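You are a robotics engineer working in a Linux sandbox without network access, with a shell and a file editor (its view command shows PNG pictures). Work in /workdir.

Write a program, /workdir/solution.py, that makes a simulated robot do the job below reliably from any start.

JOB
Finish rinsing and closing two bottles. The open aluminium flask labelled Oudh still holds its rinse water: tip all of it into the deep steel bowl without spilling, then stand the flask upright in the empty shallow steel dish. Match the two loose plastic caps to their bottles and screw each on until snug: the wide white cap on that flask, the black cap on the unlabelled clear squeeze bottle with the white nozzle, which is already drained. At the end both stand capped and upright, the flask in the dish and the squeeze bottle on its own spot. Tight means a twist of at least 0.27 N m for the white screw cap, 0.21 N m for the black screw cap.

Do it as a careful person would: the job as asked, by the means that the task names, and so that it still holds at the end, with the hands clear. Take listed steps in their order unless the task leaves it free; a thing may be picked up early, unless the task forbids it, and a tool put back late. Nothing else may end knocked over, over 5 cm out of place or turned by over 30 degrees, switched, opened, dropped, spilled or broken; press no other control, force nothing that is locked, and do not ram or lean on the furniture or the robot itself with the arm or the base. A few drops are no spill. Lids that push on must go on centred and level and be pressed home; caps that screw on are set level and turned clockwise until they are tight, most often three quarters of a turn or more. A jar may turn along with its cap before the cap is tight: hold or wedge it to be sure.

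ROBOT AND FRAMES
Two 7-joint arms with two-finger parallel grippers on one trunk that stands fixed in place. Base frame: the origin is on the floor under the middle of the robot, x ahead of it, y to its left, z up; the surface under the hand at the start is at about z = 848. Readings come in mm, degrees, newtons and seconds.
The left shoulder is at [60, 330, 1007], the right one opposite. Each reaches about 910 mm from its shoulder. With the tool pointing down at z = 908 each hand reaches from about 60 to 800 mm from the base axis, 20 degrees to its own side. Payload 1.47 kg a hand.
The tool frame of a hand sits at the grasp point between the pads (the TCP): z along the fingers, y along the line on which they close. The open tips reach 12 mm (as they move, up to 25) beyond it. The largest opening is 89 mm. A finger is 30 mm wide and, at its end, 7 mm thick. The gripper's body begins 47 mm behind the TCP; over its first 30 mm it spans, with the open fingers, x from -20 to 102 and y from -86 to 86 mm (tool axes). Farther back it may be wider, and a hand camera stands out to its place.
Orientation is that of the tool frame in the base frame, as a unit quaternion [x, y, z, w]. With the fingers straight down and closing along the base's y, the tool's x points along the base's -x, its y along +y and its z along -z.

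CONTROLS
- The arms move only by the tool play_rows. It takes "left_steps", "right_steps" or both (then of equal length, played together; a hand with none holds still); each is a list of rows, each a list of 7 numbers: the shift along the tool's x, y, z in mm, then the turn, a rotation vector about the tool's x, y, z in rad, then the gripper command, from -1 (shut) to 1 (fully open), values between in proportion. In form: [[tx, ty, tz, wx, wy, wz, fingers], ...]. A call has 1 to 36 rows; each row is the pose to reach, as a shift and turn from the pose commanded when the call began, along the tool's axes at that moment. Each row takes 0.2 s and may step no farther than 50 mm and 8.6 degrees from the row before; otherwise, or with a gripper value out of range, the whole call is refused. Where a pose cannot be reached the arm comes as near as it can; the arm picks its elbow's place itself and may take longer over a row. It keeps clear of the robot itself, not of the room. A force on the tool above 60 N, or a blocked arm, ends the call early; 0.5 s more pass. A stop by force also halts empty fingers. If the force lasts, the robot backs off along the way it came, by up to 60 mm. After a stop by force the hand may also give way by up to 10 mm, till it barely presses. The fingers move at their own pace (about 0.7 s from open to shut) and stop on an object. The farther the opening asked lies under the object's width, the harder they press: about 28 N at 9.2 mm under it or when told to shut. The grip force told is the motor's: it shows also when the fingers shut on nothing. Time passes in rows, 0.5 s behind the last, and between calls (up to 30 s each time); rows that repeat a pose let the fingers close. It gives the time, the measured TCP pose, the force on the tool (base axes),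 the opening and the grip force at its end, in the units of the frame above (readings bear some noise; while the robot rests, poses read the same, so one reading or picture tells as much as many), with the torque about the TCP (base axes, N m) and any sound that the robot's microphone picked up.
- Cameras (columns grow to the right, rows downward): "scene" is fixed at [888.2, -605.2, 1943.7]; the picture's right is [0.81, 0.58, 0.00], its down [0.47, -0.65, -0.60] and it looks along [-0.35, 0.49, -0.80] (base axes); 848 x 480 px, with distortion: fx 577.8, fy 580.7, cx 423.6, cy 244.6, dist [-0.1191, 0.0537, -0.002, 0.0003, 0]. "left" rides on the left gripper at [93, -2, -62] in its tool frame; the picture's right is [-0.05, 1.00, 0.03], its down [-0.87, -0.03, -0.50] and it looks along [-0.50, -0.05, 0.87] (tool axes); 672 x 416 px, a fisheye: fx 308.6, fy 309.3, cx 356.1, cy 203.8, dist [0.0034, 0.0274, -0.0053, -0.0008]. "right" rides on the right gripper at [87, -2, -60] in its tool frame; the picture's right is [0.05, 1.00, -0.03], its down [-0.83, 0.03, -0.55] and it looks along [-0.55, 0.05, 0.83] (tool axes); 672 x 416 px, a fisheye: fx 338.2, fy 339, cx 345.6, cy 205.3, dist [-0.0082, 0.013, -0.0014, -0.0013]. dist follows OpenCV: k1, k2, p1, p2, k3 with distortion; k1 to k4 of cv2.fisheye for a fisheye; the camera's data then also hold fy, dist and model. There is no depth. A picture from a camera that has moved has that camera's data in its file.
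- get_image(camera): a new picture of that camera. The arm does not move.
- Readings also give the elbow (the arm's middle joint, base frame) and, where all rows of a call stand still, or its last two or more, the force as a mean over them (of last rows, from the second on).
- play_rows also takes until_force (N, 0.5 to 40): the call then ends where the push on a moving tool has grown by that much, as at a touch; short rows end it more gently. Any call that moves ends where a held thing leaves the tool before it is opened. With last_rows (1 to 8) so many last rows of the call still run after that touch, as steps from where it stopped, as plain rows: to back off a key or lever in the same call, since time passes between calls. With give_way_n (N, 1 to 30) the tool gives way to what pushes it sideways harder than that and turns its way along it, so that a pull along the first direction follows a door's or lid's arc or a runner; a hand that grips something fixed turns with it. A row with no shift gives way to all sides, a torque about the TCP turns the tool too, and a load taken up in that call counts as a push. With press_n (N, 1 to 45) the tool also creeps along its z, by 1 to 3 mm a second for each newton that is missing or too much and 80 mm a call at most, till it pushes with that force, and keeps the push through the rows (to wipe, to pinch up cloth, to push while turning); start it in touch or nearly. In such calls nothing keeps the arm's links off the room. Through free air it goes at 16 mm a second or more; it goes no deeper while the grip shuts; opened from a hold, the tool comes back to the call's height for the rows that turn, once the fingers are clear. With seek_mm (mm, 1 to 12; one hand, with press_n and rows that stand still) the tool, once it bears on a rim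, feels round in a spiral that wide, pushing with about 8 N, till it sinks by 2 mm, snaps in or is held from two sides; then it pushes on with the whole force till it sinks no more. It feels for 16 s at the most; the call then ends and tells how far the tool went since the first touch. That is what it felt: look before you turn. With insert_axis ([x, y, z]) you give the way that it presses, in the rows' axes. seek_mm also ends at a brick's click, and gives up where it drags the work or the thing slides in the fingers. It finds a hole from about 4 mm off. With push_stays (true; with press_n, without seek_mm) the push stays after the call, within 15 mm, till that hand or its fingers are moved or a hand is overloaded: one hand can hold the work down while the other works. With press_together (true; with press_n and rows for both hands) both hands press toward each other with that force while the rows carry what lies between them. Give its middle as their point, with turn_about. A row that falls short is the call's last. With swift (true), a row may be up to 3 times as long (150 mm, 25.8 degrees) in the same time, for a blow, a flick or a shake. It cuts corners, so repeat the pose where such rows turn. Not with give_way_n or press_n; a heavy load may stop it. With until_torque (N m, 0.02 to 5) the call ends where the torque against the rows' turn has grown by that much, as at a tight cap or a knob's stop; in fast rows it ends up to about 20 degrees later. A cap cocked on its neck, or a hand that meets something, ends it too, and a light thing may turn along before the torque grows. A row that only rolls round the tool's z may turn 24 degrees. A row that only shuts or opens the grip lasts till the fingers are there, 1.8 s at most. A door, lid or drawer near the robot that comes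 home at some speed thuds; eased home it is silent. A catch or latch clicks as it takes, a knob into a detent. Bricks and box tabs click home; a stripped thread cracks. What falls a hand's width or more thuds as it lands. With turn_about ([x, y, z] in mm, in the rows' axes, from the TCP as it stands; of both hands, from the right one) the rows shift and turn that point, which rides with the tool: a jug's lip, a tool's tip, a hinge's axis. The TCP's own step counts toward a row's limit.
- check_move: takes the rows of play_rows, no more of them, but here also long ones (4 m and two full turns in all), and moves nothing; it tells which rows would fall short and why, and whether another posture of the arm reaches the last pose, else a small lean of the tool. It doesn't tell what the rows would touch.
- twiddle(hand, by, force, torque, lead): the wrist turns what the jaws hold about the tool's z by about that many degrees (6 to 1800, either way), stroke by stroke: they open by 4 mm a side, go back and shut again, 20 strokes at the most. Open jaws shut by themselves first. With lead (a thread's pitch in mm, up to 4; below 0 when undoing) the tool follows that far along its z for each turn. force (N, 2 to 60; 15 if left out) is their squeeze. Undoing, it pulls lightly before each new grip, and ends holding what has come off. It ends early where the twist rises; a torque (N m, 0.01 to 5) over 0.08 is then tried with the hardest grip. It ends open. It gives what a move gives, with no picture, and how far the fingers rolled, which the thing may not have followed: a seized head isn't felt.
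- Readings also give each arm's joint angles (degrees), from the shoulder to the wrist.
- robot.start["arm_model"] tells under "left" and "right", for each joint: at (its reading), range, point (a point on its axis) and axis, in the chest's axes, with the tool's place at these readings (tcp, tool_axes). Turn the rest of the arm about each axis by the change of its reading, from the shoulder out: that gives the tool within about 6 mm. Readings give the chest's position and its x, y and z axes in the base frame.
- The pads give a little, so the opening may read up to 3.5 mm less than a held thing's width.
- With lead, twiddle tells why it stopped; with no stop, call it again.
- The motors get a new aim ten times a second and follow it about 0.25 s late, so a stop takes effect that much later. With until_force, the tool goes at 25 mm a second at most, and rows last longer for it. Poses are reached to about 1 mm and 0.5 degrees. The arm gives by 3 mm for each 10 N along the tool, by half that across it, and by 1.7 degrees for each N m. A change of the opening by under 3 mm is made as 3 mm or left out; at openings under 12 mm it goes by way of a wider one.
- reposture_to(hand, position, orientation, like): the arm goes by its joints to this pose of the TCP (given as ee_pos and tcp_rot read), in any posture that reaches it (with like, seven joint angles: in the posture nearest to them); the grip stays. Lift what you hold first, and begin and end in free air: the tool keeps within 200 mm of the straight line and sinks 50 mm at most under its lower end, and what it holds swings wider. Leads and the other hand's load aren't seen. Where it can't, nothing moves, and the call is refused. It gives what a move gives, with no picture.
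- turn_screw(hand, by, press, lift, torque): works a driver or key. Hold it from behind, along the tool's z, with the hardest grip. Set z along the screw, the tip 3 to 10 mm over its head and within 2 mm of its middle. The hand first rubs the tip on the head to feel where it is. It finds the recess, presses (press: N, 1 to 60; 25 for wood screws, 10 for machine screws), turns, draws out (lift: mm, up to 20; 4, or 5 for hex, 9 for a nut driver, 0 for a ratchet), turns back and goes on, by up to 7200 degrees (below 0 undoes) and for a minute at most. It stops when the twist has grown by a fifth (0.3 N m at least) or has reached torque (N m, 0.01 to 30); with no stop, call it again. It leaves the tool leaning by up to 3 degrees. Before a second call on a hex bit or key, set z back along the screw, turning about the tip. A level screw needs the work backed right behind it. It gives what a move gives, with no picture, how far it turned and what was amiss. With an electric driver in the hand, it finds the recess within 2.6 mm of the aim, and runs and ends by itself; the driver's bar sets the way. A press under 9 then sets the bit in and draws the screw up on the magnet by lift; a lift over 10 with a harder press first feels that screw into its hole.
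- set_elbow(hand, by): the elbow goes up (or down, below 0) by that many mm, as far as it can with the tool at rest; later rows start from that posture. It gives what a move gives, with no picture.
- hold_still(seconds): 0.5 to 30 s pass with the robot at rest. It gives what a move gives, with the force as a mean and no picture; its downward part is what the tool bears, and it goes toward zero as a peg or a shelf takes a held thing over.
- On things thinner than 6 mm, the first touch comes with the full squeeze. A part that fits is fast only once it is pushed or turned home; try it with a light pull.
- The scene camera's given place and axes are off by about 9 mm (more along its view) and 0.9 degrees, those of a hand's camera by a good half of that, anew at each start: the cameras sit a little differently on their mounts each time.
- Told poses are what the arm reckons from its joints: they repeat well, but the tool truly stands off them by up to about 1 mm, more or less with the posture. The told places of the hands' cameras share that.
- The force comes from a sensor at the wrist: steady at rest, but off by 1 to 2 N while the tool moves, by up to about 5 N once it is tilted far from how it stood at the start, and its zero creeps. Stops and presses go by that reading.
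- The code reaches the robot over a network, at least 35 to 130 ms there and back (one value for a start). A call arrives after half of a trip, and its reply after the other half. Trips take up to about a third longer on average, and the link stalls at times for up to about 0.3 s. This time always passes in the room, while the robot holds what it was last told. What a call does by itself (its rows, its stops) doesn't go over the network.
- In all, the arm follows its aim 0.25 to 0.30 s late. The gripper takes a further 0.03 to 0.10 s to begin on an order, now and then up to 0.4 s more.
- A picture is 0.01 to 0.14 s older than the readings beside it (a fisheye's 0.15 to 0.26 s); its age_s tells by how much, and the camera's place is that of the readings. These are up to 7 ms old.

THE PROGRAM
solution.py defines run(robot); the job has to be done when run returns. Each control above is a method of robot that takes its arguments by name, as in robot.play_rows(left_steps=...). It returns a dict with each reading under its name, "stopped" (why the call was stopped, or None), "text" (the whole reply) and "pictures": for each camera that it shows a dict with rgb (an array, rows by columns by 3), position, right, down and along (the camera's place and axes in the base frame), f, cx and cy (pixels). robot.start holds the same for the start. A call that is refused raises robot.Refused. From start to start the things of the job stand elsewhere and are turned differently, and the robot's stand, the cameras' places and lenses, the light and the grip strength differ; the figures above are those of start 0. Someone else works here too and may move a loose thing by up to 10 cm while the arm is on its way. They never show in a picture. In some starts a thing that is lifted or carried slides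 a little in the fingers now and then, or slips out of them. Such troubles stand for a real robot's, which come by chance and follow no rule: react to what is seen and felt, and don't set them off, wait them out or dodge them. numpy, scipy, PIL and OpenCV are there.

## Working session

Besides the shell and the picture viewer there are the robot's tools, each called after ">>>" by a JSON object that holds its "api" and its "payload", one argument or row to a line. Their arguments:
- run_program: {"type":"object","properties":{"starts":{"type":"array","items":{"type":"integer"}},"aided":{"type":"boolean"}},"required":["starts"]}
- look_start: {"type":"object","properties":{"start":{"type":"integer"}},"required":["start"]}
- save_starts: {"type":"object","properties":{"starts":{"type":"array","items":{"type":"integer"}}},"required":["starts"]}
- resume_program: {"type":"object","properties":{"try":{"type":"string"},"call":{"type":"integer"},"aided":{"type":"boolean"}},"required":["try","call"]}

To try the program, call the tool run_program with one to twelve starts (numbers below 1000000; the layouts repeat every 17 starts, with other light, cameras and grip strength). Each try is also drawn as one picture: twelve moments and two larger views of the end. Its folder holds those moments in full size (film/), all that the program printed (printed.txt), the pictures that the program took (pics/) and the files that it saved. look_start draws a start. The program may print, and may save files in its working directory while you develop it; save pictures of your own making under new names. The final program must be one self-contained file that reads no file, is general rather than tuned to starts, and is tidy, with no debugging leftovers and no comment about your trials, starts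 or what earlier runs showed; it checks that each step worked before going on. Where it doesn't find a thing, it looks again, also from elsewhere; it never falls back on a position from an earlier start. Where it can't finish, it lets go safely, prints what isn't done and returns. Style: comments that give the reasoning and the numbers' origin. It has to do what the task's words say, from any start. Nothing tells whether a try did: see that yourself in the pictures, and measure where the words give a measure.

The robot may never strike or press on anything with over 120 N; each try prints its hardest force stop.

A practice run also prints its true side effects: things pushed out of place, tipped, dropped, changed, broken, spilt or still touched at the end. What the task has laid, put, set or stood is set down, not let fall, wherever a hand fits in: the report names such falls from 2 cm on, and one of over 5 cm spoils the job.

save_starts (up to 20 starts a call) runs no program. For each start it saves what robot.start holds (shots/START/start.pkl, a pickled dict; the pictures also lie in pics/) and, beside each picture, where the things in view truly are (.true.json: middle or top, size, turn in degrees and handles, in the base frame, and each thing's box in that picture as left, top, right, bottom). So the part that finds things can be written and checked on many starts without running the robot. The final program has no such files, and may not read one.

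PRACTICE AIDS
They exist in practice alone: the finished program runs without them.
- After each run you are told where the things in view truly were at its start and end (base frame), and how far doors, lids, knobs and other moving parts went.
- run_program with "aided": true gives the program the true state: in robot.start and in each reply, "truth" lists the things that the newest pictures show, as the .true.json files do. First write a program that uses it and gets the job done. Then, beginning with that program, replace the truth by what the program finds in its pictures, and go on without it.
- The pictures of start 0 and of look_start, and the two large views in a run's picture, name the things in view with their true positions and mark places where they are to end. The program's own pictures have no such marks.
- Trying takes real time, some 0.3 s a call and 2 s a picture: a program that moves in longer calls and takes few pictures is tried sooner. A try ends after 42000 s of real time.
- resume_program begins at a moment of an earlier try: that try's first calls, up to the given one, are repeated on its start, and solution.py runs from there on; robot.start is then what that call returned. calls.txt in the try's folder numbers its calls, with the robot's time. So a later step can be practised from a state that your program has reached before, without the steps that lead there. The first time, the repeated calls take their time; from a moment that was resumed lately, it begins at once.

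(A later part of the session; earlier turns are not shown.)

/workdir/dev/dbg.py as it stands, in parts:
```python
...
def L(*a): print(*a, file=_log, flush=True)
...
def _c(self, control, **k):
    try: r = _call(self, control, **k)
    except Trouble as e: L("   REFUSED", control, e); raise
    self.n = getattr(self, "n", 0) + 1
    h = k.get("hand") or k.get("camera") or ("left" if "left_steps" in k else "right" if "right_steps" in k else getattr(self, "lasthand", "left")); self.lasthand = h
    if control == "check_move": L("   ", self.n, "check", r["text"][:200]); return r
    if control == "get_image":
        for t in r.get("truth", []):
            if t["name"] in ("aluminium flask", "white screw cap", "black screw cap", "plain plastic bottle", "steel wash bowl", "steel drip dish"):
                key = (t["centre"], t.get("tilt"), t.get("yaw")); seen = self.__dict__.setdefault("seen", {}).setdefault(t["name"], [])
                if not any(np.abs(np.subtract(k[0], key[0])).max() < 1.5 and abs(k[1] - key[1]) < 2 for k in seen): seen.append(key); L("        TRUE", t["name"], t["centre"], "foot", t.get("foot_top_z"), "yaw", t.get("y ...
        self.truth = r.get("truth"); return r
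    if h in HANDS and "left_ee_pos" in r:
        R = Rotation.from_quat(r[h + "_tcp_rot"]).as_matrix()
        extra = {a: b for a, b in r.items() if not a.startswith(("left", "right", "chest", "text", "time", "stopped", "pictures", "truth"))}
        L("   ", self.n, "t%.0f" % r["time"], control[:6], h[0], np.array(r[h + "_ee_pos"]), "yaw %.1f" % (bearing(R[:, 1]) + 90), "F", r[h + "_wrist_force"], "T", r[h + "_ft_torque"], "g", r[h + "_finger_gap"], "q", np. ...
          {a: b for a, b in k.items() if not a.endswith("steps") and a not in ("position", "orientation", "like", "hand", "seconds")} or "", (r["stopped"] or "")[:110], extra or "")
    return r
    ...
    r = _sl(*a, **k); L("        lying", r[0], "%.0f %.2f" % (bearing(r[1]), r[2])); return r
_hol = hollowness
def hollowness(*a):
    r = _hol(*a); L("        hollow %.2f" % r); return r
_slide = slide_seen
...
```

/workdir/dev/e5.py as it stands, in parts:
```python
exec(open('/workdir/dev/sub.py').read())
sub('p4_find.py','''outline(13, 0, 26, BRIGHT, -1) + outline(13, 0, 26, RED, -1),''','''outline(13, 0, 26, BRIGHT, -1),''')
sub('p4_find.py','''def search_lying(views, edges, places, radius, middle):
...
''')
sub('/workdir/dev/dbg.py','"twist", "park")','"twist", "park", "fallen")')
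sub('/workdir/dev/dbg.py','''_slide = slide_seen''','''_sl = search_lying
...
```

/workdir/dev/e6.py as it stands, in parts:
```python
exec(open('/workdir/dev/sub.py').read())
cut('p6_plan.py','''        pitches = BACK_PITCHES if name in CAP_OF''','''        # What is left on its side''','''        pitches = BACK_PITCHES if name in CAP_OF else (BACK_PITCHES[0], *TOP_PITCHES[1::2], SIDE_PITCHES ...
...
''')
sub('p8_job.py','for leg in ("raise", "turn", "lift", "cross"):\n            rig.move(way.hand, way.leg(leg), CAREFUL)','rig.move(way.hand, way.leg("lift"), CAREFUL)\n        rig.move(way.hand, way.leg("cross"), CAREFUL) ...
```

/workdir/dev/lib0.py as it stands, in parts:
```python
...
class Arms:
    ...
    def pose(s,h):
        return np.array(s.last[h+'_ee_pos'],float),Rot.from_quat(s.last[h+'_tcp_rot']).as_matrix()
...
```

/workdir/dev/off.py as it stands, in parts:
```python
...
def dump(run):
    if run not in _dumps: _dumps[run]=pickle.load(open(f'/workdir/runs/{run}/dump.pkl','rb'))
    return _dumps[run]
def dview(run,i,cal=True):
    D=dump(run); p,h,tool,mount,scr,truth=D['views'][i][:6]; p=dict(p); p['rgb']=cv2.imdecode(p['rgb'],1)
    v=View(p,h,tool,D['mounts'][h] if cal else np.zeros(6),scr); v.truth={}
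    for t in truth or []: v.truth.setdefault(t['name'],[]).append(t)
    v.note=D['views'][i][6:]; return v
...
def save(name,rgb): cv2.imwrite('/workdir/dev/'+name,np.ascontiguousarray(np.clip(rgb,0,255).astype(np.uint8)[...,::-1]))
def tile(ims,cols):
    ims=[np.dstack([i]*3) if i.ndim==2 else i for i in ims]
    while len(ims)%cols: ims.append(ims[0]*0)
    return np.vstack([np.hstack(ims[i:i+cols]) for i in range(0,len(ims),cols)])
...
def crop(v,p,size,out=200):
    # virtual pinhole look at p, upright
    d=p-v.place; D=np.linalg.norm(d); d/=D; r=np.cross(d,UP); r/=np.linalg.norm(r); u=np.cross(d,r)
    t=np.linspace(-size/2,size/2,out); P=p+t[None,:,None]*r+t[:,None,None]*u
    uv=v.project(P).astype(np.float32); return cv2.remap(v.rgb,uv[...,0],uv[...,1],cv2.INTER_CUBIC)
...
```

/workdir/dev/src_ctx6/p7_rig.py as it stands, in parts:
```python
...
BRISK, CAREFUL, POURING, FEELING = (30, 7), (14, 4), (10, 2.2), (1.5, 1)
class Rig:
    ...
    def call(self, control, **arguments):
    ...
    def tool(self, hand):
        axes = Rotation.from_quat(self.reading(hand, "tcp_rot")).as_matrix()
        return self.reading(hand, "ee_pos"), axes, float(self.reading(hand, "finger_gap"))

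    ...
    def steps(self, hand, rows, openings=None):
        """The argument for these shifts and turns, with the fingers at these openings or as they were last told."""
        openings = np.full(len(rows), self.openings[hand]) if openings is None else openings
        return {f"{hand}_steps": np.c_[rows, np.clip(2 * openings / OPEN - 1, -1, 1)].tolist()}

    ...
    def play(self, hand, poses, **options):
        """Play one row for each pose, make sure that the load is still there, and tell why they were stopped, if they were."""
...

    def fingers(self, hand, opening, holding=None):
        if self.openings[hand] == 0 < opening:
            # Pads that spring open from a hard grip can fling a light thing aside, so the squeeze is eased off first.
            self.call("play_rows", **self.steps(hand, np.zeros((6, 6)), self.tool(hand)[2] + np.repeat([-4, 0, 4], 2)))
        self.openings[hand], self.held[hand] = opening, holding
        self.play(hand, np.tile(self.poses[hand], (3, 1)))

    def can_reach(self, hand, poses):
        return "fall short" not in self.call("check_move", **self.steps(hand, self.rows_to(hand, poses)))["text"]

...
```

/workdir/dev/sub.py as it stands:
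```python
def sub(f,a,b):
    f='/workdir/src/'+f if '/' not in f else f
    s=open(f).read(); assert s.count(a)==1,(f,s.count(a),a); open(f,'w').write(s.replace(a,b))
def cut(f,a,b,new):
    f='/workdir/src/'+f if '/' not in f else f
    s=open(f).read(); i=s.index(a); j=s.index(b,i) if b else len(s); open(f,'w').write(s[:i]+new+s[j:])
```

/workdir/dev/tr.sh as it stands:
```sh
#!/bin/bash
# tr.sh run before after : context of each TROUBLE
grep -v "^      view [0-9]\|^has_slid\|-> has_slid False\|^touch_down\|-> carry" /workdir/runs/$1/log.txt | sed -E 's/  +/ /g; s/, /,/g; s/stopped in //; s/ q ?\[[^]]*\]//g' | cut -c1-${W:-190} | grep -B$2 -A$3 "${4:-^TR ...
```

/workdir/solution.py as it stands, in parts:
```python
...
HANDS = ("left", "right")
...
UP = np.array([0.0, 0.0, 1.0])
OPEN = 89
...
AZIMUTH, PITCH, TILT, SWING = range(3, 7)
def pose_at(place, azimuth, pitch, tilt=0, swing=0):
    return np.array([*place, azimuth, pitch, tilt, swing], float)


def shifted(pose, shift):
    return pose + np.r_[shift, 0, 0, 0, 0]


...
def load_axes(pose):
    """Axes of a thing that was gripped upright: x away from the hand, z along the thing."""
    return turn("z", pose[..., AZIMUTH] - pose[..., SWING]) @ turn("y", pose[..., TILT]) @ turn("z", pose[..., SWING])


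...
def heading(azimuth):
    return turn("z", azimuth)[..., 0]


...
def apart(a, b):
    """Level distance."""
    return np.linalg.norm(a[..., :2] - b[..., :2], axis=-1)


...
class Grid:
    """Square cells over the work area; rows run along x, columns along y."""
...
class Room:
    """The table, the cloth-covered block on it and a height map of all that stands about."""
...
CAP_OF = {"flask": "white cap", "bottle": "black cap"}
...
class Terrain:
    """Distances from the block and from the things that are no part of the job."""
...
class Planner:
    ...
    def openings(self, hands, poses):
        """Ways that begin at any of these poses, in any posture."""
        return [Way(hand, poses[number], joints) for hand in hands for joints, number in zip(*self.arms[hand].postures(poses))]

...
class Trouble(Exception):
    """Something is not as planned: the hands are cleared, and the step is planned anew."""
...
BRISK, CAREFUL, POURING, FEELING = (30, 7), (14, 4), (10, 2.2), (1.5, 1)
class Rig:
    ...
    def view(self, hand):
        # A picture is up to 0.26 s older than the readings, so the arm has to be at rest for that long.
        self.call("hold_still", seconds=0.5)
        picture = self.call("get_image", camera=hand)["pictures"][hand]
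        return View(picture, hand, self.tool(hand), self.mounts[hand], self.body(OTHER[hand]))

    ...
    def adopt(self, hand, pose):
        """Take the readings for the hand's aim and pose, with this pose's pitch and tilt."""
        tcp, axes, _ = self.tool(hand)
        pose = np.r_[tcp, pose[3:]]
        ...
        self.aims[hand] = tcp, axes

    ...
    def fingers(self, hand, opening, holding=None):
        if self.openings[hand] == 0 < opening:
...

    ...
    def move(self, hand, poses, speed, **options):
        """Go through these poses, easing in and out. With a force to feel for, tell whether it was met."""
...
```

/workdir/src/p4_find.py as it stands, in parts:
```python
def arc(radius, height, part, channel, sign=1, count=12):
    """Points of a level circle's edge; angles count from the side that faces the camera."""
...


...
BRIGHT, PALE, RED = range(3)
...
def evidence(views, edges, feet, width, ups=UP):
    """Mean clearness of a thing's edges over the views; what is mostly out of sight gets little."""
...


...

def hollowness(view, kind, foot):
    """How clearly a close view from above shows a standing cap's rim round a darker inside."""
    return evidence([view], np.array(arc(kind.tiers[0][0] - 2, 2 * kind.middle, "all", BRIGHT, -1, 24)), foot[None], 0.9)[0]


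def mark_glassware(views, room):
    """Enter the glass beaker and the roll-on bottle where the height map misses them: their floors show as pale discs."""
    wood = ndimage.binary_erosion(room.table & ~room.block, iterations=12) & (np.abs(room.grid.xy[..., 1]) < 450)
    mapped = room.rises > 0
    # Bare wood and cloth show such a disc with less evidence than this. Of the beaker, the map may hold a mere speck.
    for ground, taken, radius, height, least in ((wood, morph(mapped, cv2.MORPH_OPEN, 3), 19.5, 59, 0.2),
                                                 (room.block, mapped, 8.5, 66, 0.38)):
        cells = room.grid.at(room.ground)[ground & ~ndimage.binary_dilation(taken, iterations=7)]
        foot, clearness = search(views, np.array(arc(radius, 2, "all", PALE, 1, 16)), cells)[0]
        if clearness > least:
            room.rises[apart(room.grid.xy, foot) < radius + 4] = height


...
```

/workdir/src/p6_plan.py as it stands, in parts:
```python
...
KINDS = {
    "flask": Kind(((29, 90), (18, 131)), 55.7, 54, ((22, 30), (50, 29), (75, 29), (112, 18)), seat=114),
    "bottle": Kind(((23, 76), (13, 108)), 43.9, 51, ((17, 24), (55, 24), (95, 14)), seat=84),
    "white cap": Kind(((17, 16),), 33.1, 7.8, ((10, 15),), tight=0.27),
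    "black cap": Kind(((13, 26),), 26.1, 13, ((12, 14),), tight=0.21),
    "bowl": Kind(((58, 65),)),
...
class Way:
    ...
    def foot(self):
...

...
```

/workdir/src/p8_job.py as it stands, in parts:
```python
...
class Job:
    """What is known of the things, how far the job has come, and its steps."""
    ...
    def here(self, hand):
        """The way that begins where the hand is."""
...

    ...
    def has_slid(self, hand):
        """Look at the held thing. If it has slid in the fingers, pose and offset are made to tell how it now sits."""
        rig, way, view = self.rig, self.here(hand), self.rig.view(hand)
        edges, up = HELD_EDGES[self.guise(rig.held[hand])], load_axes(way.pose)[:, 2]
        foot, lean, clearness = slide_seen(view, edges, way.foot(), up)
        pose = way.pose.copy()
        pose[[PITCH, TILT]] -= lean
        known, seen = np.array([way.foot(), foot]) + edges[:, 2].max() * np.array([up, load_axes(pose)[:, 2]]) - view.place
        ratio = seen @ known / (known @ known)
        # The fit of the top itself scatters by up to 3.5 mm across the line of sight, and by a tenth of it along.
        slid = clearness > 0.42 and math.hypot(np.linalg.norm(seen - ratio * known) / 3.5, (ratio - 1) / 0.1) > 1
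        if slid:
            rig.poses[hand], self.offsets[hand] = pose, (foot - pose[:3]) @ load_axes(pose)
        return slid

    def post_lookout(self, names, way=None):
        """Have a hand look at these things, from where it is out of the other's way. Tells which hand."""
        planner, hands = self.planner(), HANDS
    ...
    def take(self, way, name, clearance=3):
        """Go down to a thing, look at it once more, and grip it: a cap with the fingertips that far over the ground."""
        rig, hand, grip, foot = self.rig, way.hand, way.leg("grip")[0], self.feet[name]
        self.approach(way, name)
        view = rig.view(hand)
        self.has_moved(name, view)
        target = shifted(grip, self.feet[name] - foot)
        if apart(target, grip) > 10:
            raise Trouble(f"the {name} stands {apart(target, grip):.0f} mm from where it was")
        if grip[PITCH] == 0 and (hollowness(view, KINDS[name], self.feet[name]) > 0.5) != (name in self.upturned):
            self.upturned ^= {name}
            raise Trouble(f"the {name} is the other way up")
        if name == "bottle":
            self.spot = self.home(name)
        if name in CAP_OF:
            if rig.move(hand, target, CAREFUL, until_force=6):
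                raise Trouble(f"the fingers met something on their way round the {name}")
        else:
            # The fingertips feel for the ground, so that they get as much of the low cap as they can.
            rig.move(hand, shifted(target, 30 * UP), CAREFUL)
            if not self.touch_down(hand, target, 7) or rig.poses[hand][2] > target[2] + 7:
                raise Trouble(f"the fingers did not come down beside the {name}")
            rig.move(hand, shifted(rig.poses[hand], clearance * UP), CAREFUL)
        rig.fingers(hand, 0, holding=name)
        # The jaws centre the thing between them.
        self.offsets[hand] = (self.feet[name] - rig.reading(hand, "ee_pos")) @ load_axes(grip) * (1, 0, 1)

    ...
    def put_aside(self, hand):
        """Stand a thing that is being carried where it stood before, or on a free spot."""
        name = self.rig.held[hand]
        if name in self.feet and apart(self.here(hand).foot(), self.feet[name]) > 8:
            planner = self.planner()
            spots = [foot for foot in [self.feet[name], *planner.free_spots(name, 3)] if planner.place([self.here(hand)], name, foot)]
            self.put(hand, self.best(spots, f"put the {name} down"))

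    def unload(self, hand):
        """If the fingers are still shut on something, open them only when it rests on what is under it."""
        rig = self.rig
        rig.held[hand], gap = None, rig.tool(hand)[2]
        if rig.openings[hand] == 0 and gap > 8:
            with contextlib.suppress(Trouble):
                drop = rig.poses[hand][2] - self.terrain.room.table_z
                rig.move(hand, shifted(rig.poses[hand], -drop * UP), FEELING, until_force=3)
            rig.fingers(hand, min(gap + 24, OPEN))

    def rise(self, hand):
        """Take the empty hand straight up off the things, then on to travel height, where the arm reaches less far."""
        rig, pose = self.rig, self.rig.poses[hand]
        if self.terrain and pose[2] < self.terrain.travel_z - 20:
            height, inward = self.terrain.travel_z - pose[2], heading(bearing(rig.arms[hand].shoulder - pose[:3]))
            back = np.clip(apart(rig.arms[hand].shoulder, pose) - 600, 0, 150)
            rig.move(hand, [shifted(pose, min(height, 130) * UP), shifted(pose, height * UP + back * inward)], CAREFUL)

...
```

View /workdir/dev/m.png

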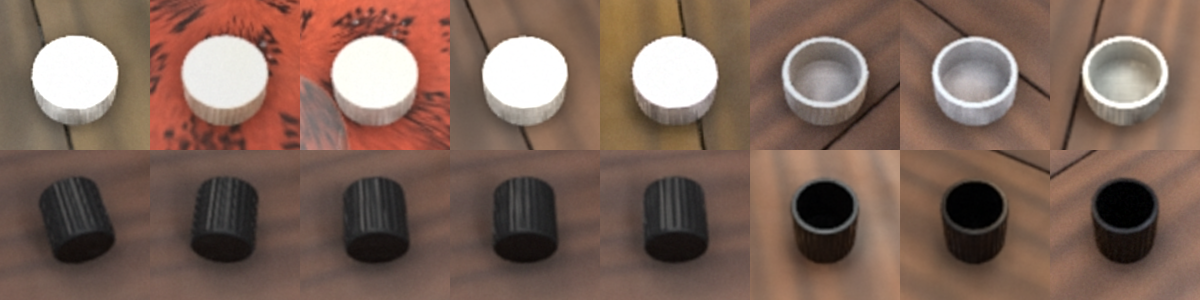

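```bash
cd /workdir; python - <<'E'
exec(open('dev/sub.py').read())
cut('p4_find.py','def hollowness','def mark_glassware','''def is_upturned(view, kind, foot):
    """Whether a close view from above shows a cap's rim round a darker inside: that gives over 0.6, a closed top under 0."""
    rim = np.array(arc(kind.tiers[0][0] - 2, 2 * kind.middle, "all", BRIGHT, -1, 24))
    return evidence([view], rim, foot[None], 0.9)[0] > 0.3


''')
sub('p8_job.py','(hollowness(view, KINDS[name], self.feet[name]) > 0.5) != (name','is_upturned(view, KINDS[name], self.feet[name]) != (name')
sub('/workdir/dev/dbg.py','''_hol = hollowness
def hollowness(*a):
    r = _hol(*a); L("        hollow %.2f" % r); return r''','''_hol = is_upturned
def is_upturned(view, kind, foot):
    L("        hollow %.2f" % evidence([view], np.array(arc(kind.tiers[0][0] - 2, 2 * kind.middle, "all", BRIGHT, -1, 24)), foot[None], 0.9)[0]); return _hol(view, kind, foot)''')
E
W=170 dev/tr.sh 029_start108 34 16 | head -70
```

```text
 186 t410 play_r l [ 299.9 400.4 1149.8] yaw 0.0 F [-0.2,0.6,0.0] T [-0.06,-0.03,-0.02] g 88.7 
let_go right flask
 187 t412 play_r r [431.1 -4.5 902.4] yaw 131.5 F [0.8,-0.2,-1.5] T [0.14,0.14,0.06] g 61.2 
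 188 t414 play_r r [431.1 -4.5 902.4] yaw 131.5 F [0.9,-0.1,-1.6] T [0.15,0.15,0.08] g 88.7 
 189 t417 play_r r [ 478.3 -57.1 1028. ] yaw 131.6 F [0.9,-0.1,-1.4] T [0.12,0.13,0.06] g 88.7 
 190 t418 hold_s r [ 478.2 -57.1 1027.7] yaw 131.6 F [0.9,-0.1,-1.5] T [0.13,0.14,0.07] g 88.7 
has_moved flask view36
 refine ['capped flask'] [426.6 -1.9 847.1] -> [427.3 -0.6 847.1] 0.89
 -> has_moved True
 192 t420 play_r r [ 478. -57.2 1097.5] yaw 131.6 F [0.7,-0.1,-1.5] T [0.14,0.14,0.06] g 88.7 
 193 t423 repost r [ 299.6 -400.4 1150.5] yaw -0.1 F [1.0,0.5,-0.9] T [-0.09,0.11,0.01] g 88.7 
bring_home flask
shift flask None
post_lookout ['dish'] Way(right 1.0 grip [432,-4,905,144,58,0,0] | approach [489,-45,1097,144,58,0,0] | lift [432,-4,940,144,58,0,0] | cross [808,-10,940,54,58,0,0] | low
 194 t426 repost l [ 670.3 240.8 1096.6] yaw -60.1 F [0.4,2.3,-1.2] T [-0.26,-0.03,-0.2] g 88.7 
 -> post_lookout left
take Way(right 1.0 grip [432,-4,905,144,58,0,0] | approach [489,-45,1097,144,58,0,0] | lift [432,-4,940,144,58,0,0] | cross [808,-10,940,54,58,0,0] | lower [808,-10,780,5
approach Way(right 1.0 grip [432,-4,905,144,58,0,0] | approach [489,-45,1097,144,58,0,0] | lift [432,-4,940,144,58,0,0] | cross [808,-10,940,54,58,0,0] | lower [808,-10,7
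 195 t429 repost r [ 488.9 -45. 1098. ] yaw 144.1 F [0.9,0.1,-1.4] T [0.05,0.2,0.08] g 88.7 
 196 t431 play_r r [ 488.8 -44.9 1098. ] yaw 144.0 F [0.8,0.2,-1.5] T [0.05,0.19,0.07] g 88.7 
 197 t432 play_r r [ 488.8 -45.2 1029.8] yaw 144.0 F [0.9,0.1,-1.5] T [0.08,0.21,0.06] g 88.7 
 198 t433 hold_s r [ 488.6 -45.1 1030.1] yaw 144.0 F [0.7,0.0,-1.5] T [0.07,0.19,0.04] g 88.7 
has_moved flask view37
 refine ['capped flask'] [427.3 -0.6 847.1] -> [427.6 -1.4 847.1] 0.84
 -> has_moved True
 200 t440 play_r r [432.3 -4.9 904.9] yaw 144.0 F [0.8,0.2,-1.8] T [0.08,0.22,0.08] g 88.7 {'until_force': 6} 
 201 t442 play_r r [432.2 -4.9 904.9] yaw 144.0 F [0.9,0.1,-1.6] T [0.06,0.2,0.08] g 56.3 
put right None
carry right . dish
 202 t443 play_r r [432.9 -5.3 940.9] yaw 144.0 F [1.0,0.0,-1.9] T [0.08,0.2,0.05] g 56.0 
 203 t444 hold_s r [432.8 -5.2 940.6] yaw 144.0 F [1.0,0.1,-1.9] T [0.07,0.21,0.07] g 56.0 
 slide [-28.1 0. -2.5] -8.0 0.58
 -> has_slid True
 205 t447 play_r r [432.5 -5.1 962.5] yaw 143.9 F [1.0,-0.4,-0.6] T [0.24,0.22,-0.02] g 33.7 row 5 (right hand): the held thing left the tool; the commanded pose is now t
TROUBLE the right hand does not hold the flask: its opening reads 34 mm
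clear_hands
put_aside left
unload left
rise left
 206 t449 repost l [ 299.7 400.4 1150.2] yaw 0.1 F [0.2,0.6,0.1] T [-0.07,0.03,-0.03] g 88.7 
put_aside right
unload right
 207 t451 play_r r [432.3 -4.7 964.5] yaw 144.0 F [0.5,0.2,-0.4] T [0.11,0.25,0.05] g 25.9 {'until_force': 3} row 4 (right hand): the force on the tool changed by as much
 208 t453 play_r r [432.4 -4.6 964.6] yaw 144.0 F [1.0,0.0,-1.3] T [0.08,0.2,0.07] g 29.5 
 209 t454 play_r r [432.4 -4.6 964.6] yaw 144.0 F [0.8,0.0,-1.4] T [0.08,0.19,0.05] g 49.7 
rise right
 210 t457 play_r r [ 432.3 -4.5 1097.4] yaw 143.9 F [0.8,0.1,-1.7] T [0.09,0.21,0.06] g 49.7 {'heard': 'thud'}
 211 t460 repost r [ 299.8 -400.3 1149.9] yaw -0.1 F [1.0,0.3,-1.1] T [-0.09,0.13,0.0] g 49.7 
 212 t462 play_r r [ 299.9 -400. 1149.9] yaw 0.0 F [1.1,0.4,-1.1] T [-0.1,0.13,0.0] g 88.7 
survey 1
 213 t463 hold_s r [ 299.9 -400. 1149.9] yaw 0.0 F [1.1,0.3,-1.2] T [-0.08,0.12,0.0] g 88.7 
--
 227 t480 hold_s l [ 709.8 89.8 1090. ] yaw -33.0 F [0.2,1.3,-1.1] T [-0.19,-0.05,-0.13] g 88.7 
 229 t484 repost l [ 580.5 80. 1090.4] yaw 52.1 F [-0.3,0.3,0.1] T [-0.02,-0.06,-0.06] g 88.7 
 230 t485 hold_s l [ 580.3 80.1 1089.8] yaw 52.0 F [-0.3,0.5,-0.1] T [-0.04,-0.05,-0.06] g 88.7 
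 232 t489 repost l [ 619.6 230. 1090.5] yaw -88.0 F [0.8,1.2,-1.0] T [-0.21,0.09,-0.1] g 88.7 
 233 t490 hold_s l [ 619.6 230.1 1090.5] yaw -87.8 F [0.7,1.2,-1.1] T [-0.21,0.08,-0.09] g 88.7 
 235 t493 repost l [ 700.5 390.1 1089.9] yaw -18.0 F [-0.3,1.0,-0.4] T [-0.11,-0.06,-0.05] g 88.7 
 236 t494 hold_s l [ 700.4 390.1 1090. ] yaw -18.1 F [-0.3,1.0,-0.5] T [-0.12,-0.06,-0.04] g 88.7 
 238 t496 repost l [ 449.7 440.5 1109.9] yaw -32.8 F [0.1,1.8,-1.3] T [-0.23,-0.1,-0.18] g 88.7 
 239 t497 hold_s l [ 450.2 440.4 1110. ] yaw -32.8 F [0.1,1.8,-1.3] T [-0.23,-0.1,-0.18] g 88.7 
 241 t500 repost l [ 300.2 399.8 1150. ] yaw 0.1 F [-0.1,0.6,-0.2] T [-0.06,-0.01,-0.02] g 88.7 
 242 t502 repost r [ 410. -169.2 1089.5] yaw 98.0 F [1.4,0.0,-1.3] T [0.03,0.19,0.06] g 88.7 
 243 t503 hold_s r [ 409.9 -169.6 1089.6] yaw 97.9 F [1.2,0.2,-1.3] T [0.01,0.15,0.05] g 88.7 
 245 t507 repost r [ 360.6 -59.7 1089.7] yaw 8.1 F [2.0,0.1,-0.7] T [-0.02,0.16,0.02] g 88.7 
 246 t508 hold_s r [ 360.1 -59.6 1090.2] yaw 8.2 F [1.7,0.1,-0.9] T [-0.03,0.11,0.01] g 88.7 
 248 t510 repost r [ 500.2 -120.2 1109.8] yaw 27.9 F [1.9,0.0,-1.1] T [0.06,-0.02,0.13] g 88.7 
 249 t512 hold_s r [ 500.3 -120. 1110. ] yaw 27.8 F [1.9,-0.1,-1.1] T [0.06,-0.02,0.14] g 88.7 
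 251 t514 repost r [ 710.5 -90. 1089.7] yaw 33.1 F [1.7,0.0,-1.2] T [0.04,0.09,0.1] g 88.7 
 252 t516 hold_s r [ 710.2 -90.1 1090.1] yaw 33.1 F [1.9,0.0,-1.1] T [0.03,0.11,0.1] g 88.7 
```

```bash
cd /workdir; grep -l "has_slid True\|left the\|slipped" runs/0[12]*/log.txt | tr '\n' ' '; echo; for f in runs/02[3-9]*/log.txt; do grep -B2 -H "has_slid True" $f | grep slide | cut -c6-90; done; grep -H "^TROUBLE" runs/0[12]*/log.txt | cut -c6-140 | sort | uniq -c | sort -k2 | head -50
```

```text
runs/016_start4/log.txt runs/018_start10/log.txt runs/018_start12/log.txt runs/018_start13/log.txt runs/018_start4/log.txt runs/019_start11/log.txt runs/019_start20/log.txt runs/024_start26/log.txt runs/027_start29/log.txt runs/027_start30/log.txt runs/028_start103/log.txt runs/028_start106/log.txt runs/029_start108/log.txt runs/029_start109/log.txt runs/029_start110/log.txt 
024_start26/log.txt-        slide [-0.9 -0.   7.2] 2.0 0.50
024_start26/log.txt-        slide [-4.2 -0.4  3.6] 0.0 0.59
027_start29/log.txt-        slide [-1.3  1.   1.4] -1.0 0.67
027_start30/log.txt-        slide [-0.6  0.   0.3] -2.0 0.65
028_start103/log.txt-        slide [-1.8 -0.2  2.4] 0.0 0.53
028_start106/log.txt-        slide [-1.8  0.2  2.8] 0.0 0.67
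028_start106/log.txt-        slide [ 2.6  1.  -6.6] -7.0 0.49
028_start106/log.txt-        slide [-4.9 -0.4  6.8] 5.0 0.55
028_start106/log.txt-        slide [ 5.5  0.2 -5.5] -2.0 0.63
028_start106/log.txt-        slide [-2.4  0.6  3.5] 3.0 0.56
029_start108/log.txt-        slide [-28.1   0.   -2.5] -8.0 0.58
029_start109/log.txt-        slide [-0.4 -0.   2.3] 3.0 0.72
029_start109/log.txt-        slide [-22.1   1.4  13.1] 15.0 0.52
029_start109/log.txt-        slide [-6.8  0.   0.4] 0.0 0.46
029_start109/log.txt-        slide [-5.8  0.  -4.1] 13.0 0.45
029_start109/log.txt-        slide [-10.6  -1.   15.6] 15.0 0.64
029_start110/log.txt-        slide [-0.4  0.   3.5] 3.0 0.73
029_start110/log.txt-        slide [-0.8  0.   4.2] 4.0 0.59
029_start110/log.txt-        slide [-2.6  0.4  0.7] 1.0 0.64
029_start110/log.txt-        slide [-1.2  1.  -1.4] -3.0 0.79
      1 018_start12/log.txt:TROUBLE the left hand does not hold the flask: its opening reads 27 mm
      1 018_start4/log.txt:TROUBLE the flask stands off its place
      1 018_start4/log.txt:TROUBLE the right hand did not arrive: it fell short
      1 027_start27/log.txt:TROUBLE the black cap stands 70 mm from where it was
      2 027_start27/log.txt:TROUBLE the bottle is not to be seen standing anywhere
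      1 027_start27/log.txt:TROUBLE the bottle stands 43 mm from where it was
      1 027_start27/log.txt:TROUBLE the bowl has been moved
      1 027_start27/log.txt:TROUBLE the flask stands 43 mm from where it was
      1 027_start27/log.txt:TROUBLE the left hand did not arrive: it fell short
      1 027_start27/log.txt:TROUBLE the white cap stands 65 mm from where it was
      1 027_start28/log.txt:TROUBLE the black cap stands 71 mm from where it was
      1 027_start28/log.txt:TROUBLE the bottle stands 43 mm from where it was
      1 027_start28/log.txt:TROUBLE the bowl has been moved
      1 027_start28/log.txt:TROUBLE the flask stands 42 mm from where it was
      1 027_start28/log.txt:TROUBLE the white cap stands 65 mm from where it was
      1 027_start29/log.txt:TROUBLE the black cap stands 71 mm from where it was
      1 027_start29/log.txt:TROUBLE the bottle stands 43 mm from where it was
      1 027_start29/log.txt:TROUBLE the bowl has been moved
      1 027_start29/log.txt:TROUBLE the flask stands 42 mm from where it was
      1 027_start29/log.txt:TROUBLE the white cap stands 64 mm from where it was
      1 027_start30/log.txt:TROUBLE the black cap stands 71 mm from where it was
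      1 027_start30/log.txt:TROUBLE the bottle stands 43 mm from where it was
      1 027_start30/log.txt:TROUBLE the bowl has been moved
      1 027_start30/log.txt:TROUBLE the flask stands 44 mm from where it was
      1 027_start30/log.txt:TROUBLE the white cap stands 64 mm from where it was
      1 028_start106/log.txt:TROUBLE the left hand does not hold the white cap: its opening reads 0 mm
      1 028_start106/log.txt:TROUBLE there is no free way to carry the black cap
      6 029_start108/log.txt:TROUBLE the flask is not to be seen standing anywhere
      1 029_start108/log.txt:TROUBLE the right hand does not hold the flask: its opening reads 34 mm
      1 029_start109/log.txt:TROUBLE the bottle is not to be seen standing anywhere
      3 029_start109/log.txt:TROUBLE the cap does not go onto the bottle
      1 029_start109/log.txt:TROUBLE the left hand does not hold the black cap: its opening reads 0 mm
      1 029_start109/log.txt:TROUBLE the right hand does not hold the black cap: its opening reads 22 mm
      1 029_start109/log.txt:TROUBLE the right hand does not hold the flask: its opening reads 27 mm
```

```bash
cd /workdir; for r in 018_start12 028_start106 029_start109; do echo == $r; W=150 dev/tr.sh $r 5 7 "^TROUBLE.*does not hold" | grep -v "^rise\|^unload\|^put_aside\|^clear"; done; grep -l "held thing left" runs/*/log.txt runs/*/printed.txt
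```

```text
== 018_start12
 105 t236 play_r l [821.8 46.6 776.7] yaw -60.0 F [-0.2,0.6,0.1] T [-0.05,0.01,-0.02] g 88.8 {'until_force': 6} 
 106 t238 play_r l [822.1 46.9 776.8] yaw -59.9 F [0.1,0.7,0.3] T [-0.04,0.04,-0.05] g 56.4 
put left [464. 88. 843.3]
carry left . None
 107 t240 play_r l [823.4 46.3 850.3] yaw -59.9 F [-0.2,0.9,2.1] T [0.01,0.01,-0.02] g 26.7 row 8 (left hand): the held thing left the tool; the comma
TROUBLE the left hand does not hold the flask: its opening reads 27 mm
 108 t242 play_r l [824.2 46.2 850.5] yaw -60.0 F [0.0,0.8,1.7] T [-0.05,-0.04,-0.03] g 26.7 {'until_force': 3} row 4 (left hand): the force on the to
== 028_start106
 131 t291 play_r l [752.7 103.8 737.7] yaw -0.2 F [0.5,-0.1,-0.1] T [0.01,0.07,0.01] g 56.8 
 132 t293 play_r l [752.7 103.7 738.1] yaw -0.2 F [0.5,-0.2,0.0] T [0.03,0.06,0.02] g 33.3 
put left [696. 52. 711.1]
carry left . None
 133 t295 play_r l [752.2 103.4 804. ] yaw -0.2 F [0.3,-0.4,-0.4] T [0.07,0.04,0.03] g 0.0 row 7 (left hand): the held thing left the tool; the comman
TROUBLE the left hand does not hold the white cap: its opening reads 0 mm
== 029_start109
 refine ['bowl'] [556. 21.7 718.9] -> [556.4 21.8 718.9] 0.74
 -> has_moved False
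pour right
carry right . bowl
 66 t129 play_r r [ 519.9 -152.6 847.8] yaw 72.1 F [-0.3,-0.1,-0.7] T [0.06,-0.01,-0.02] g 27.2 row 7 (right hand): the held thing left the tool; the 
TROUBLE the right hand does not hold the flask: its opening reads 27 mm
 67 t132 repost l [ 299.7 400.5 1150.7] yaw 0.0 F [0.0,-0.1,0.1] T [0.02,0.01,-0.01] g 89.0 
--
carry left . None
 276 t604 play_r l [765.6 111. 913.7] yaw 24.1 F [-0.2,-0.3,0.0] T [0.05,-0.01,0.01] g 25.6 
 277 t605 hold_s l [765.6 111.1 913.5] yaw 24.2 F [-0.2,-0.3,-0.1] T [0.05,-0.01,0.0] g 25.6 
 slide [-0.4 -0.4 0.2] 1.0 0.61
 279 t608 play_r l [701.2 95.4 914. ] yaw 30.4 F [-0.3,-0.3,0.2] T [0.04,-0.02,0.0] g 0.0 row 6 (left hand): the held thing left the tool; the command
TROUBLE the left hand does not hold the black cap: its opening reads 0 mm
--
 797 t2054 play_r r [461.8 80.2 829.5] yaw -6.1 F [0.0,0.1,-0.3] T [-0.02,0.02,0.06] g 30.4 
 798 t2055 play_r r [461.8 80.2 829.5] yaw -6.1 F [0.0,0.3,-0.3] T [-0.04,0.02,0.07] g 36.5 
 799 t2057 play_r r [431.9 83.6 828.2] yaw -6.3 F [3.2,-0.7,0.4] T [0.07,0.15,-0.18] g 36.5 
 800 t2058 hold_s r [431.8 83.5 828.1] yaw -6.4 F [3.2,-0.9,0.2] T [0.09,0.16,-0.18] g 36.5 
 801 t2060 play_r r [432.7 83.7 828.7] yaw -6.2 F [3.0,-0.7,1.4] T [-0.23,-0.03,-0.1] g 21.8 
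TROUBLE the right hand does not hold the black cap: its opening reads 22 mm
 802 t2061 play_r r [432.1 83.7 828.6] yaw -6.2 F [2.2,-1.3,-0.3] T [0.14,-0.02,0.03] g 21.8 {'until_force': 3} row 4 (right hand): the force on the t
 803 t2064 play_r r [430.3 84.6 828.3] yaw -6.0 F [0.1,-1.6,0.0] T [0.1,0.0,0.0] g 25.3 
 804 t2066 play_r r [430.4 85.4 829.8] yaw -6.0 F [-0.1,-2.1,1.9] T [0.25,0.01,0.02] g 45.1 
runs/016_start4/log.txt
runs/018_start12/log.txt
runs/028_start106/log.txt
runs/029_start108/log.txt
runs/029_start109/log.txt
runs/031_start2/log.txt
runs/012_start8/printed.txt
```

```bash
cd /workdir; grep -n "is_upturned" src/* dev/dbg.py | cut -c1-120; python - <<'E'
exec(open('dev/sub.py').read())
J='p8_job.py'
sub(J,'''            rig.poses[hand], self.offsets[hand] = pose, (foot - pose[:3]) @ load_axes(pose)
''','''            rig.poses[hand], self.offsets[hand] = pose, (foot - pose[:3]) @ load_axes(pose)
            # After a slide of half a pad's width, the grip is no longer to be trusted.
            if np.linalg.norm(seen - known) > 15:
                raise Trouble(f"the {rig.held[hand]} has slid far in the fingers")
''')
sub(J,'''        """Stand a thing that is being carried where it stood before, or on a free spot."""
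        name = self.rig.held[hand]
        if name in self.feet and apart(self.here(hand).foot(), self.feet[name]) > 8:
''','''        """Stand a thing that has been carried off its place where it stood before, or on a free spot."""
        name = self.rig.held[hand]
        if name in self.feet and apart(self.rig.poses[hand], self.feet[name]) > 15:
''')
sub(J,'''            rig.fingers(hand, min(gap + 24, OPEN))
''','''            sideways = rig.poses[hand][PITCH] - rig.poses[hand][TILT] > 40
            rig.fingers(hand, OPEN if sideways else min(gap + 24, OPEN))
            if sideways and gap < 40:
                # A bottle that was caught by its neck may now lean on the palm, which can push it upright.
                rig.move(hand, shifted(rig.poses[hand], 25 * heading(rig.poses[hand][AZIMUTH])), FEELING, until_force=4)
''')
E
cat > dev/pre.py <<'E'

def preset(robot, run, view, poses, held={}, **state):
    """dev: a Job as it was at a view of an earlier run"""
    D = pickle.load(open(f"/workdir/runs/{run}/dump.pkl", "rb")); n = D["views"][view][6]
    job = Job(robot); rig = job.rig; rig.mounts = D["mounts"]
    R = Room.__new__(Room); R.__dict__ = dict(D["room"]); R.grid = Grid(4)
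    first = next(v[6]["feet"] for v in D["views"] if v[6]["feet"])
    job.feet = dict(n["feet"]); job.terrain = Terrain(R, first); job.surveys = 1; job.offsets = dict(n["offsets"])
    for h in HANDS: rig.adopt(h, pose_at((0, 0, 0), *poses.get(h, n["poses"][h][3:])))
    for h, name in held.items(): rig.held[h] = name; rig.openings[h] = 0
    job.__dict__.update(state); return job
E
cat > dev/st2.py <<'E'

def _run(robot):
    job = preset(robot, "029_start108", 38, {"right": (144, 66, 8)}, {"right": None}, emptied=True, dished=True, screwed={"flask": 280}, tight={"flask"})
    rig = job.rig; rig.view("left")
    f = rig.fingers
    def g(*a, **k): rig.view("left"); f(*a, **k); rig.view("left")
    rig.fingers = g
    job.unload("right"); rig.view("left"); job.rise("right"); rig.view("left")
E
dev/build.sh; cat dev/pre.py dev/st2.py >> solution.py
```

```text
src/p4_find.py:125:def is_upturned(view, kind, foot):
src/p8_job.py:166:        if grip[PITCH] == 0 and is_upturned(view, KINDS[name], self.feet[name]) != (name in self.uptur
dev/dbg.py:59:_hol = is_upturned
dev/dbg.py:60:def is_upturned(view, kind, foot):
1818 solution.py
```

>>> {"api": "resume_program", "payload": {
  "try": "029_start108",
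  "call": 205,
  "aided": true
}}

```text
start 108: the program ran to its end; ended at 464 s after 15 calls; force stops 0; side effects: oudh flask tipped; picture: runs/040_start108/film.png
truly, at the start (base frame, mm): aluminium flask middle [706.0, 28.0, 779.0], turned 83.0 degrees; steel wash bowl middle [616.0, -144.0, 751.0], turned -87.0 degrees; steel drip dish middle [813.0, -5.0, 727.0], turned 83.0 degrees; plain plastic bottle middle [373.0, -154.0, 894.0], turned 83.0 degrees; white nozzle middle [373.0, -154.0, 940.0], turned 83.0 degrees; roll-on bottle middle [345.0, 40.0, 881.0], turned 83.0 degrees; roller plug middle [358.0, -62.0, 854.0], turned -51.0 degrees; black screw cap middle [436.0, -212.0, 861.0], turned 83.0 degrees; atomiser button middle [447.0, 329.0, 816.0], slid to -0.0 (shut 0.0, open 6.0); oil pump middle [388.0, 453.0, 907.0], slid to -0.0 (shut 0.0, open 13.0); glass stirring rod middle [310.0, 355.0, 778.0], turned 136.0 degrees; rose water atomiser middle [447.0, 329.0, 761.0], turned 101.0 degrees; steel tumbler middle [320.0, 345.0, 753.0], turned 136.0 degrees
truly, at the end (base frame, mm): aluminium flask middle [685.0, 213.0, 747.0], turned 84.0 degrees; steel wash bowl middle [618.0, -146.0, 751.0], turned -87.0 degrees; steel drip dish middle [813.0, -5.0, 727.0], turned 83.0 degrees; plain plastic bottle middle [373.0, -154.0, 894.0], turned 83.0 degrees; white nozzle middle [373.0, -154.0, 940.0], turned 83.0 degrees; roll-on bottle middle [345.0, 40.0, 881.0], turned 83.0 degrees; roller plug middle [358.0, -62.0, 854.0], turned -51.0 degrees; black screw cap middle [436.0, -212.0, 861.0], turned 83.0 degrees; white screw cap middle [629.0, 218.0, 747.0], turned 84.0 degrees; small glass beaker middle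 [670.0, 292.0, 747.0], turned 141.0 degrees; atomiser button middle [447.0, 329.0, 816.0], slid to -0.0 (shut 0.0, open 6.0); small steel funnel middle [580.0, 259.0, 738.0], turned 70.0 degrees; sponge middle [683.0, 368.0, 731.0]; oil pump middle [388.0, 453.0, 907.0], slid to -0.0 (shut 0.0, open 13.0); rose water atomiser middle [447.0, 329.0, 761.0], turned 101.0 degrees
truly, parts that move: atomiser button slides from 0 (shut) to 6 (open) mm: -0 at the start, -0 to -0 on the way, -0 at the end; oil pump slides from 0 (shut) to 13 (open) mm: -0 at the start, -0 to -0 on the way, -0 at the end; kitchen scale tare button slides from 0 (shut) to 2 (open) mm: -0 at the start, -0 to -0 on the way, -0 at the end; gift case lid turns from 0 (shut) to 105 (open) degrees: -0 at the start, -0 to -0 on the way, -0 at the end; syringe plunger slides from 0 (shut) to 58 (open) mm: -0 at the start, -0 to -0 on the way, -0 at the end
robot 463 s, cpu 0 s, 212 MB
```

```bash
cd /workdir; r=$(ls -d runs/*_start108 | tail -1); echo $r; cat $r/log.txt | grep -v "hold_s\|view\|TRUE [sbpw]\|touch_d" | sed -E 's/  +/ /g; s/, /,/g; s/ q ?\[[^]]*\]//g' | cut -c1-150; cat > dev/c2.py <<E
exec(open('/workdir/dev/off.py').read())
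r='$(basename $r)'
save('m.png',tile([crop(dview(r,i),np.array([430,0,930.]),260,260) for i in range(len(dump(r)['views']))],5))
E
python dev/c2.py
```

```text
runs/040_start108
 TRUE aluminium flask [438.0,-8.0,912.0] foot [844.0,981.0] yaw 138.0 tilt 25
unload right
 3 t449 play_r r [432.5 -3.8 965.2] yaw 144.1 F [1.2,-0.4,2.0] T [-0.03,0.16,0.09] g 25.9 {'until_force': 3} stopped in row 2 (right hand): the force 
 TRUE aluminium flask [442.0,-11.0,913.0] foot [844.0,981.0] yaw 139.0 tilt 22
 6 t453 play_r r [431.8 -4.3 964.8] yaw 144.0 F [1.0,0.0,-1.1] T [0.06,0.18,0.08] g 29.5 
 7 t454 play_r r [431.7 -4. 964.9] yaw 144.0 F [1.0,-0.1,-1.2] T [0.07,0.19,0.05] g 88.7 
 TRUE aluminium flask [452.0,-18.0,912.0] foot [844.0,980.0] yaw 139.0 tilt 34
 10 t458 play_r r [425.7 0.7 965.8] yaw 143.9 F [1.1,-0.3,0.8] T [0.02,0.1,0.05] g 88.7 {'until_force': 4} stopped in row 10 (right hand): the force o
 TRUE aluminium flask [449.0,-16.0,912.0] foot [844.0,981.0] yaw 139.0 tilt 31
rise right
 13 t462 play_r r [ 426.2 0.1 1096.2] yaw 144.0 F [0.9,0.0,-1.6] T [0.08,0.21,0.05] g 88.7 {'heard': 'thud'}
 TRUE aluminium flask [685.0,213.0,747.0] foot [708.0,786.0] yaw 84.0 tilt 90
```

View /workdir/dev/m.png

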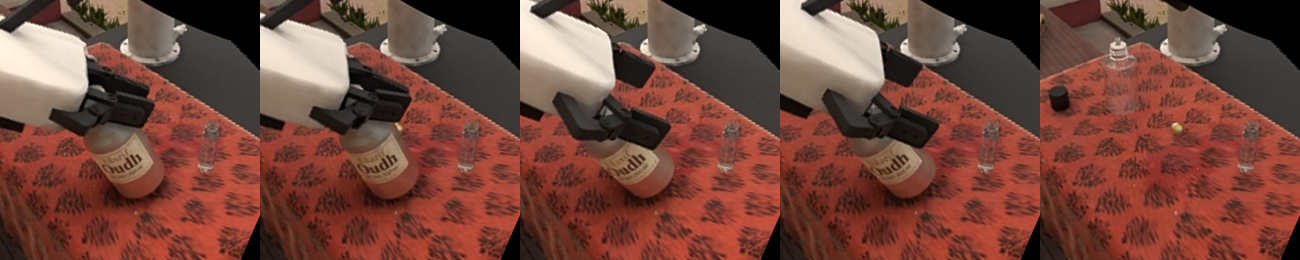

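```bash
cd /workdir; python - <<'E'
exec(open('dev/sub.py').read())
J='p8_job.py'; R='p7_rig.py'
cut(R,'    def fingers(self','    def can_reach','''    def squeezes(self, hand):
        return self.tool(hand)[2] > self.openings[hand] + 5

    def grip(self, hand, name):
        # 13 mm under a bottle's width give the full squeeze, yet the jaws cannot run up its shoulder and tip it.
        self.openings[hand], self.held[hand] = KINDS[name].width - 13 if name in CAP_OF else 0, name
        self.play(hand, np.tile(self.poses[hand], (3, 1)))

    def open(self, hand, opening):
        if self.squeezes(hand):
            # Pads that spring open from a hard grip can fling a light thing aside, so the squeeze is eased off first.
            self.call("play_rows", **self.steps(hand, np.zeros((6, 6)), self.tool(hand)[2] + np.repeat([-4, 0, 4], 2)))
        self.openings[hand], self.held[hand] = opening, None
        self.play(hand, np.tile(self.poses[hand], (3, 1)))

''')
import re
for f in (J,R):
    p='/workdir/src/'+f; s=open(p).read()
    s=re.sub(r'\.fingers\((\w+), 0, holding=(\w+)\)',r'.grip(\1, \2)',s); s=s.replace('.fingers(','.open('); open(p,'w').write(s)
cut(J,'    def unload(self','    def rise(self','''    def unload(self, hand):
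        """Open the fingers; if they still squeeze something, only when it rests on what is under it."""
        rig = self.rig
        rig.held[hand] = None
        if rig.squeezes(hand):
            with contextlib.suppress(Trouble):
                drop = rig.poses[hand][2] - self.terrain.room.table_z
                rig.move(hand, shifted(rig.poses[hand], -drop * UP), FEELING, until_force=3)
        if rig.openings[hand] < OPEN:
            rig.open(hand, min(rig.tool(hand)[2] + 24, OPEN))

''')
sub('/workdir/dev/dbg.py','"g", r[h + "_finger_gap"],','"g", r[h + "_finger_gap"], "%.0fN" % r[h + "_gripper_force"],')
E
grep -n "\.open(\|\.grip(\|openings" src/p7* src/p8* | cut -c1-150
cat > dev/st2.py <<'E'

def _run(robot):
    job = preset(robot, "029_start108", 38, {"right": (144, 58, 0)}, {"right": "flask"}, emptied=True, dished=True, screwed={"flask": 280}, tight={"flask"})
    rig = job.rig; h = "right"; rig.view(h); rig.view("left")
    rig.grip(h, "flask")
    try: rig.move(h, shifted(rig.poses[h], 60 * UP) + 4 * np.eye(7)[PITCH], CAREFUL)
    except Trouble: pass
    rig.view("left")
    job.unload("right"); rig.view("left"); job.rise("right"); rig.view("left")
E
dev/build.sh; cat dev/pre.py dev/st2.py >> solution.py
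```

```text
src/p7_rig.py:20:        self.openings = dict.fromkeys(HANDS, OPEN)
src/p7_rig.py:55:    def steps(self, hand, rows, openings=None):
src/p7_rig.py:56:        """The argument for these shifts and turns, with the fingers at these openings or as they were last told."""
src/p7_rig.py:57:        openings = np.full(len(rows), self.openings[hand]) if openings is None else openings
src/p7_rig.py:58:        return {f"{hand}_steps": np.c_[rows, np.clip(2 * openings / OPEN - 1, -1, 1)].tolist()}
src/p7_rig.py:93:        return self.tool(hand)[2] > self.openings[hand] + 5
src/p7_rig.py:97:        self.openings[hand], self.held[hand] = KINDS[name].width - 13 if name in CAP_OF else 0, name
src/p7_rig.py:104:        self.openings[hand], self.held[hand] = opening, None
src/p7_rig.py:150:        if self.openings[hand] != OPEN:
src/p7_rig.py:151:            self.open(hand, OPEN)
src/p8_job.py:157:        rig.open(hand, opening_for(name))
src/p8_job.py:183:        rig.grip(hand, name)
src/p8_job.py:211:        rig.open(hand, opening_for(name))
src/p8_job.py:255:        rig.open(way.hand, opening_for(name))
src/p8_job.py:278:        rig.grip(taker, cap)
src/p8_job.py:279:        rig.open(giver, OPEN)
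src/p8_job.py:367:            rig.open(hand, width + 10)
src/p8_job.py:370:            rig.grip(hand, cap)
src/p8_job.py:408:        rig.open(hand, KINDS[cap].width + 10)
src/p8_job.py:459:        if rig.openings[hand] < OPEN:
src/p8_job.py:460:            rig.open(hand, min(rig.tool(hand)[2] + 24, OPEN))
1823 solution.py
```

>>> {"api": "resume_program", "payload": {
  "try": "029_start108",
  "call": 204,
  "aided": true
}}

```text
start 108: the program ran to its end; ended at 458 s after 14 calls; force stops 0; side effects: none; picture: runs/041_start108/film.png
truly, at the start (base frame, mm): aluminium flask middle [706.0, 28.0, 779.0], turned 83.0 degrees; steel wash bowl middle [616.0, -144.0, 751.0], turned -87.0 degrees; steel drip dish middle [813.0, -5.0, 727.0], turned 83.0 degrees; plain plastic bottle middle [373.0, -154.0, 894.0], turned 83.0 degrees; white nozzle middle [373.0, -154.0, 940.0], turned 83.0 degrees; roll-on bottle middle [345.0, 40.0, 881.0], turned 83.0 degrees; roller plug middle [358.0, -62.0, 854.0], turned -51.0 degrees; black screw cap middle [436.0, -212.0, 861.0], turned 83.0 degrees; atomiser button middle [447.0, 329.0, 816.0], slid to -0.0 (shut 0.0, open 6.0); oil pump middle [388.0, 453.0, 907.0], slid to -0.0 (shut 0.0, open 13.0); glass stirring rod middle [310.0, 355.0, 778.0], turned 136.0 degrees; rose water atomiser middle [447.0, 329.0, 761.0], turned 101.0 degrees; steel tumbler middle [320.0, 345.0, 753.0], turned 136.0 degrees
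truly, at the end (base frame, mm): aluminium flask middle [418.0, 8.0, 910.0], turned 131.0 degrees; steel wash bowl middle [616.0, -144.0, 751.0], turned -87.0 degrees; steel drip dish middle [813.0, -5.0, 727.0], turned 83.0 degrees; plain plastic bottle middle [373.0, -154.0, 894.0], turned 83.0 degrees; white screw cap middle [418.0, 8.0, 967.0], turned 111.0 degrees; white nozzle middle [373.0, -154.0, 940.0], turned 83.0 degrees; roll-on bottle middle [345.0, 40.0, 881.0], turned 83.0 degrees; roller plug middle [358.0, -62.0, 854.0], turned -51.0 degrees; black screw cap middle [436.0, -212.0, 861.0], turned 83.0 degrees; small glass beaker middle [670.0, 289.0, 747.0], turned 141.0 degrees; atomiser button middle [447.0, 329.0, 816.0], slid to -0.0 (shut 0.0, open 6.0); small steel funnel middle [580.0, 259.0, 738.0], turned 70.0 degrees; sponge middle [683.0, 368.0, 731.0]; oil pump middle [388.0, 453.0, 907.0], slid to -0.0 (shut 0.0, open 13.0); rose water atomiser middle [447.0, 329.0, 761.0], turned 101.0 degrees
truly, parts that move: atomiser button slides from 0 (shut) to 6 (open) mm: -0 at the start, -0 to -0 on the way, -0 at the end; oil pump slides from 0 (shut) to 13 (open) mm: -0 at the start, -0 to -0 on the way, -0 at the end; kitchen scale tare button slides from 0 (shut) to 2 (open) mm: -0 at the start, -0 to -0 on the way, -0 at the end; gift case lid turns from 0 (shut) to 105 (open) degrees: -0 at the start, -0 to -0 on the way, -0 at the end; syringe plunger slides from 0 (shut) to 58 (open) mm: -0 at the start, -0 to -0 on the way, -0 at the end
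robot 458 s, cpu 0 s, 214 MB
```

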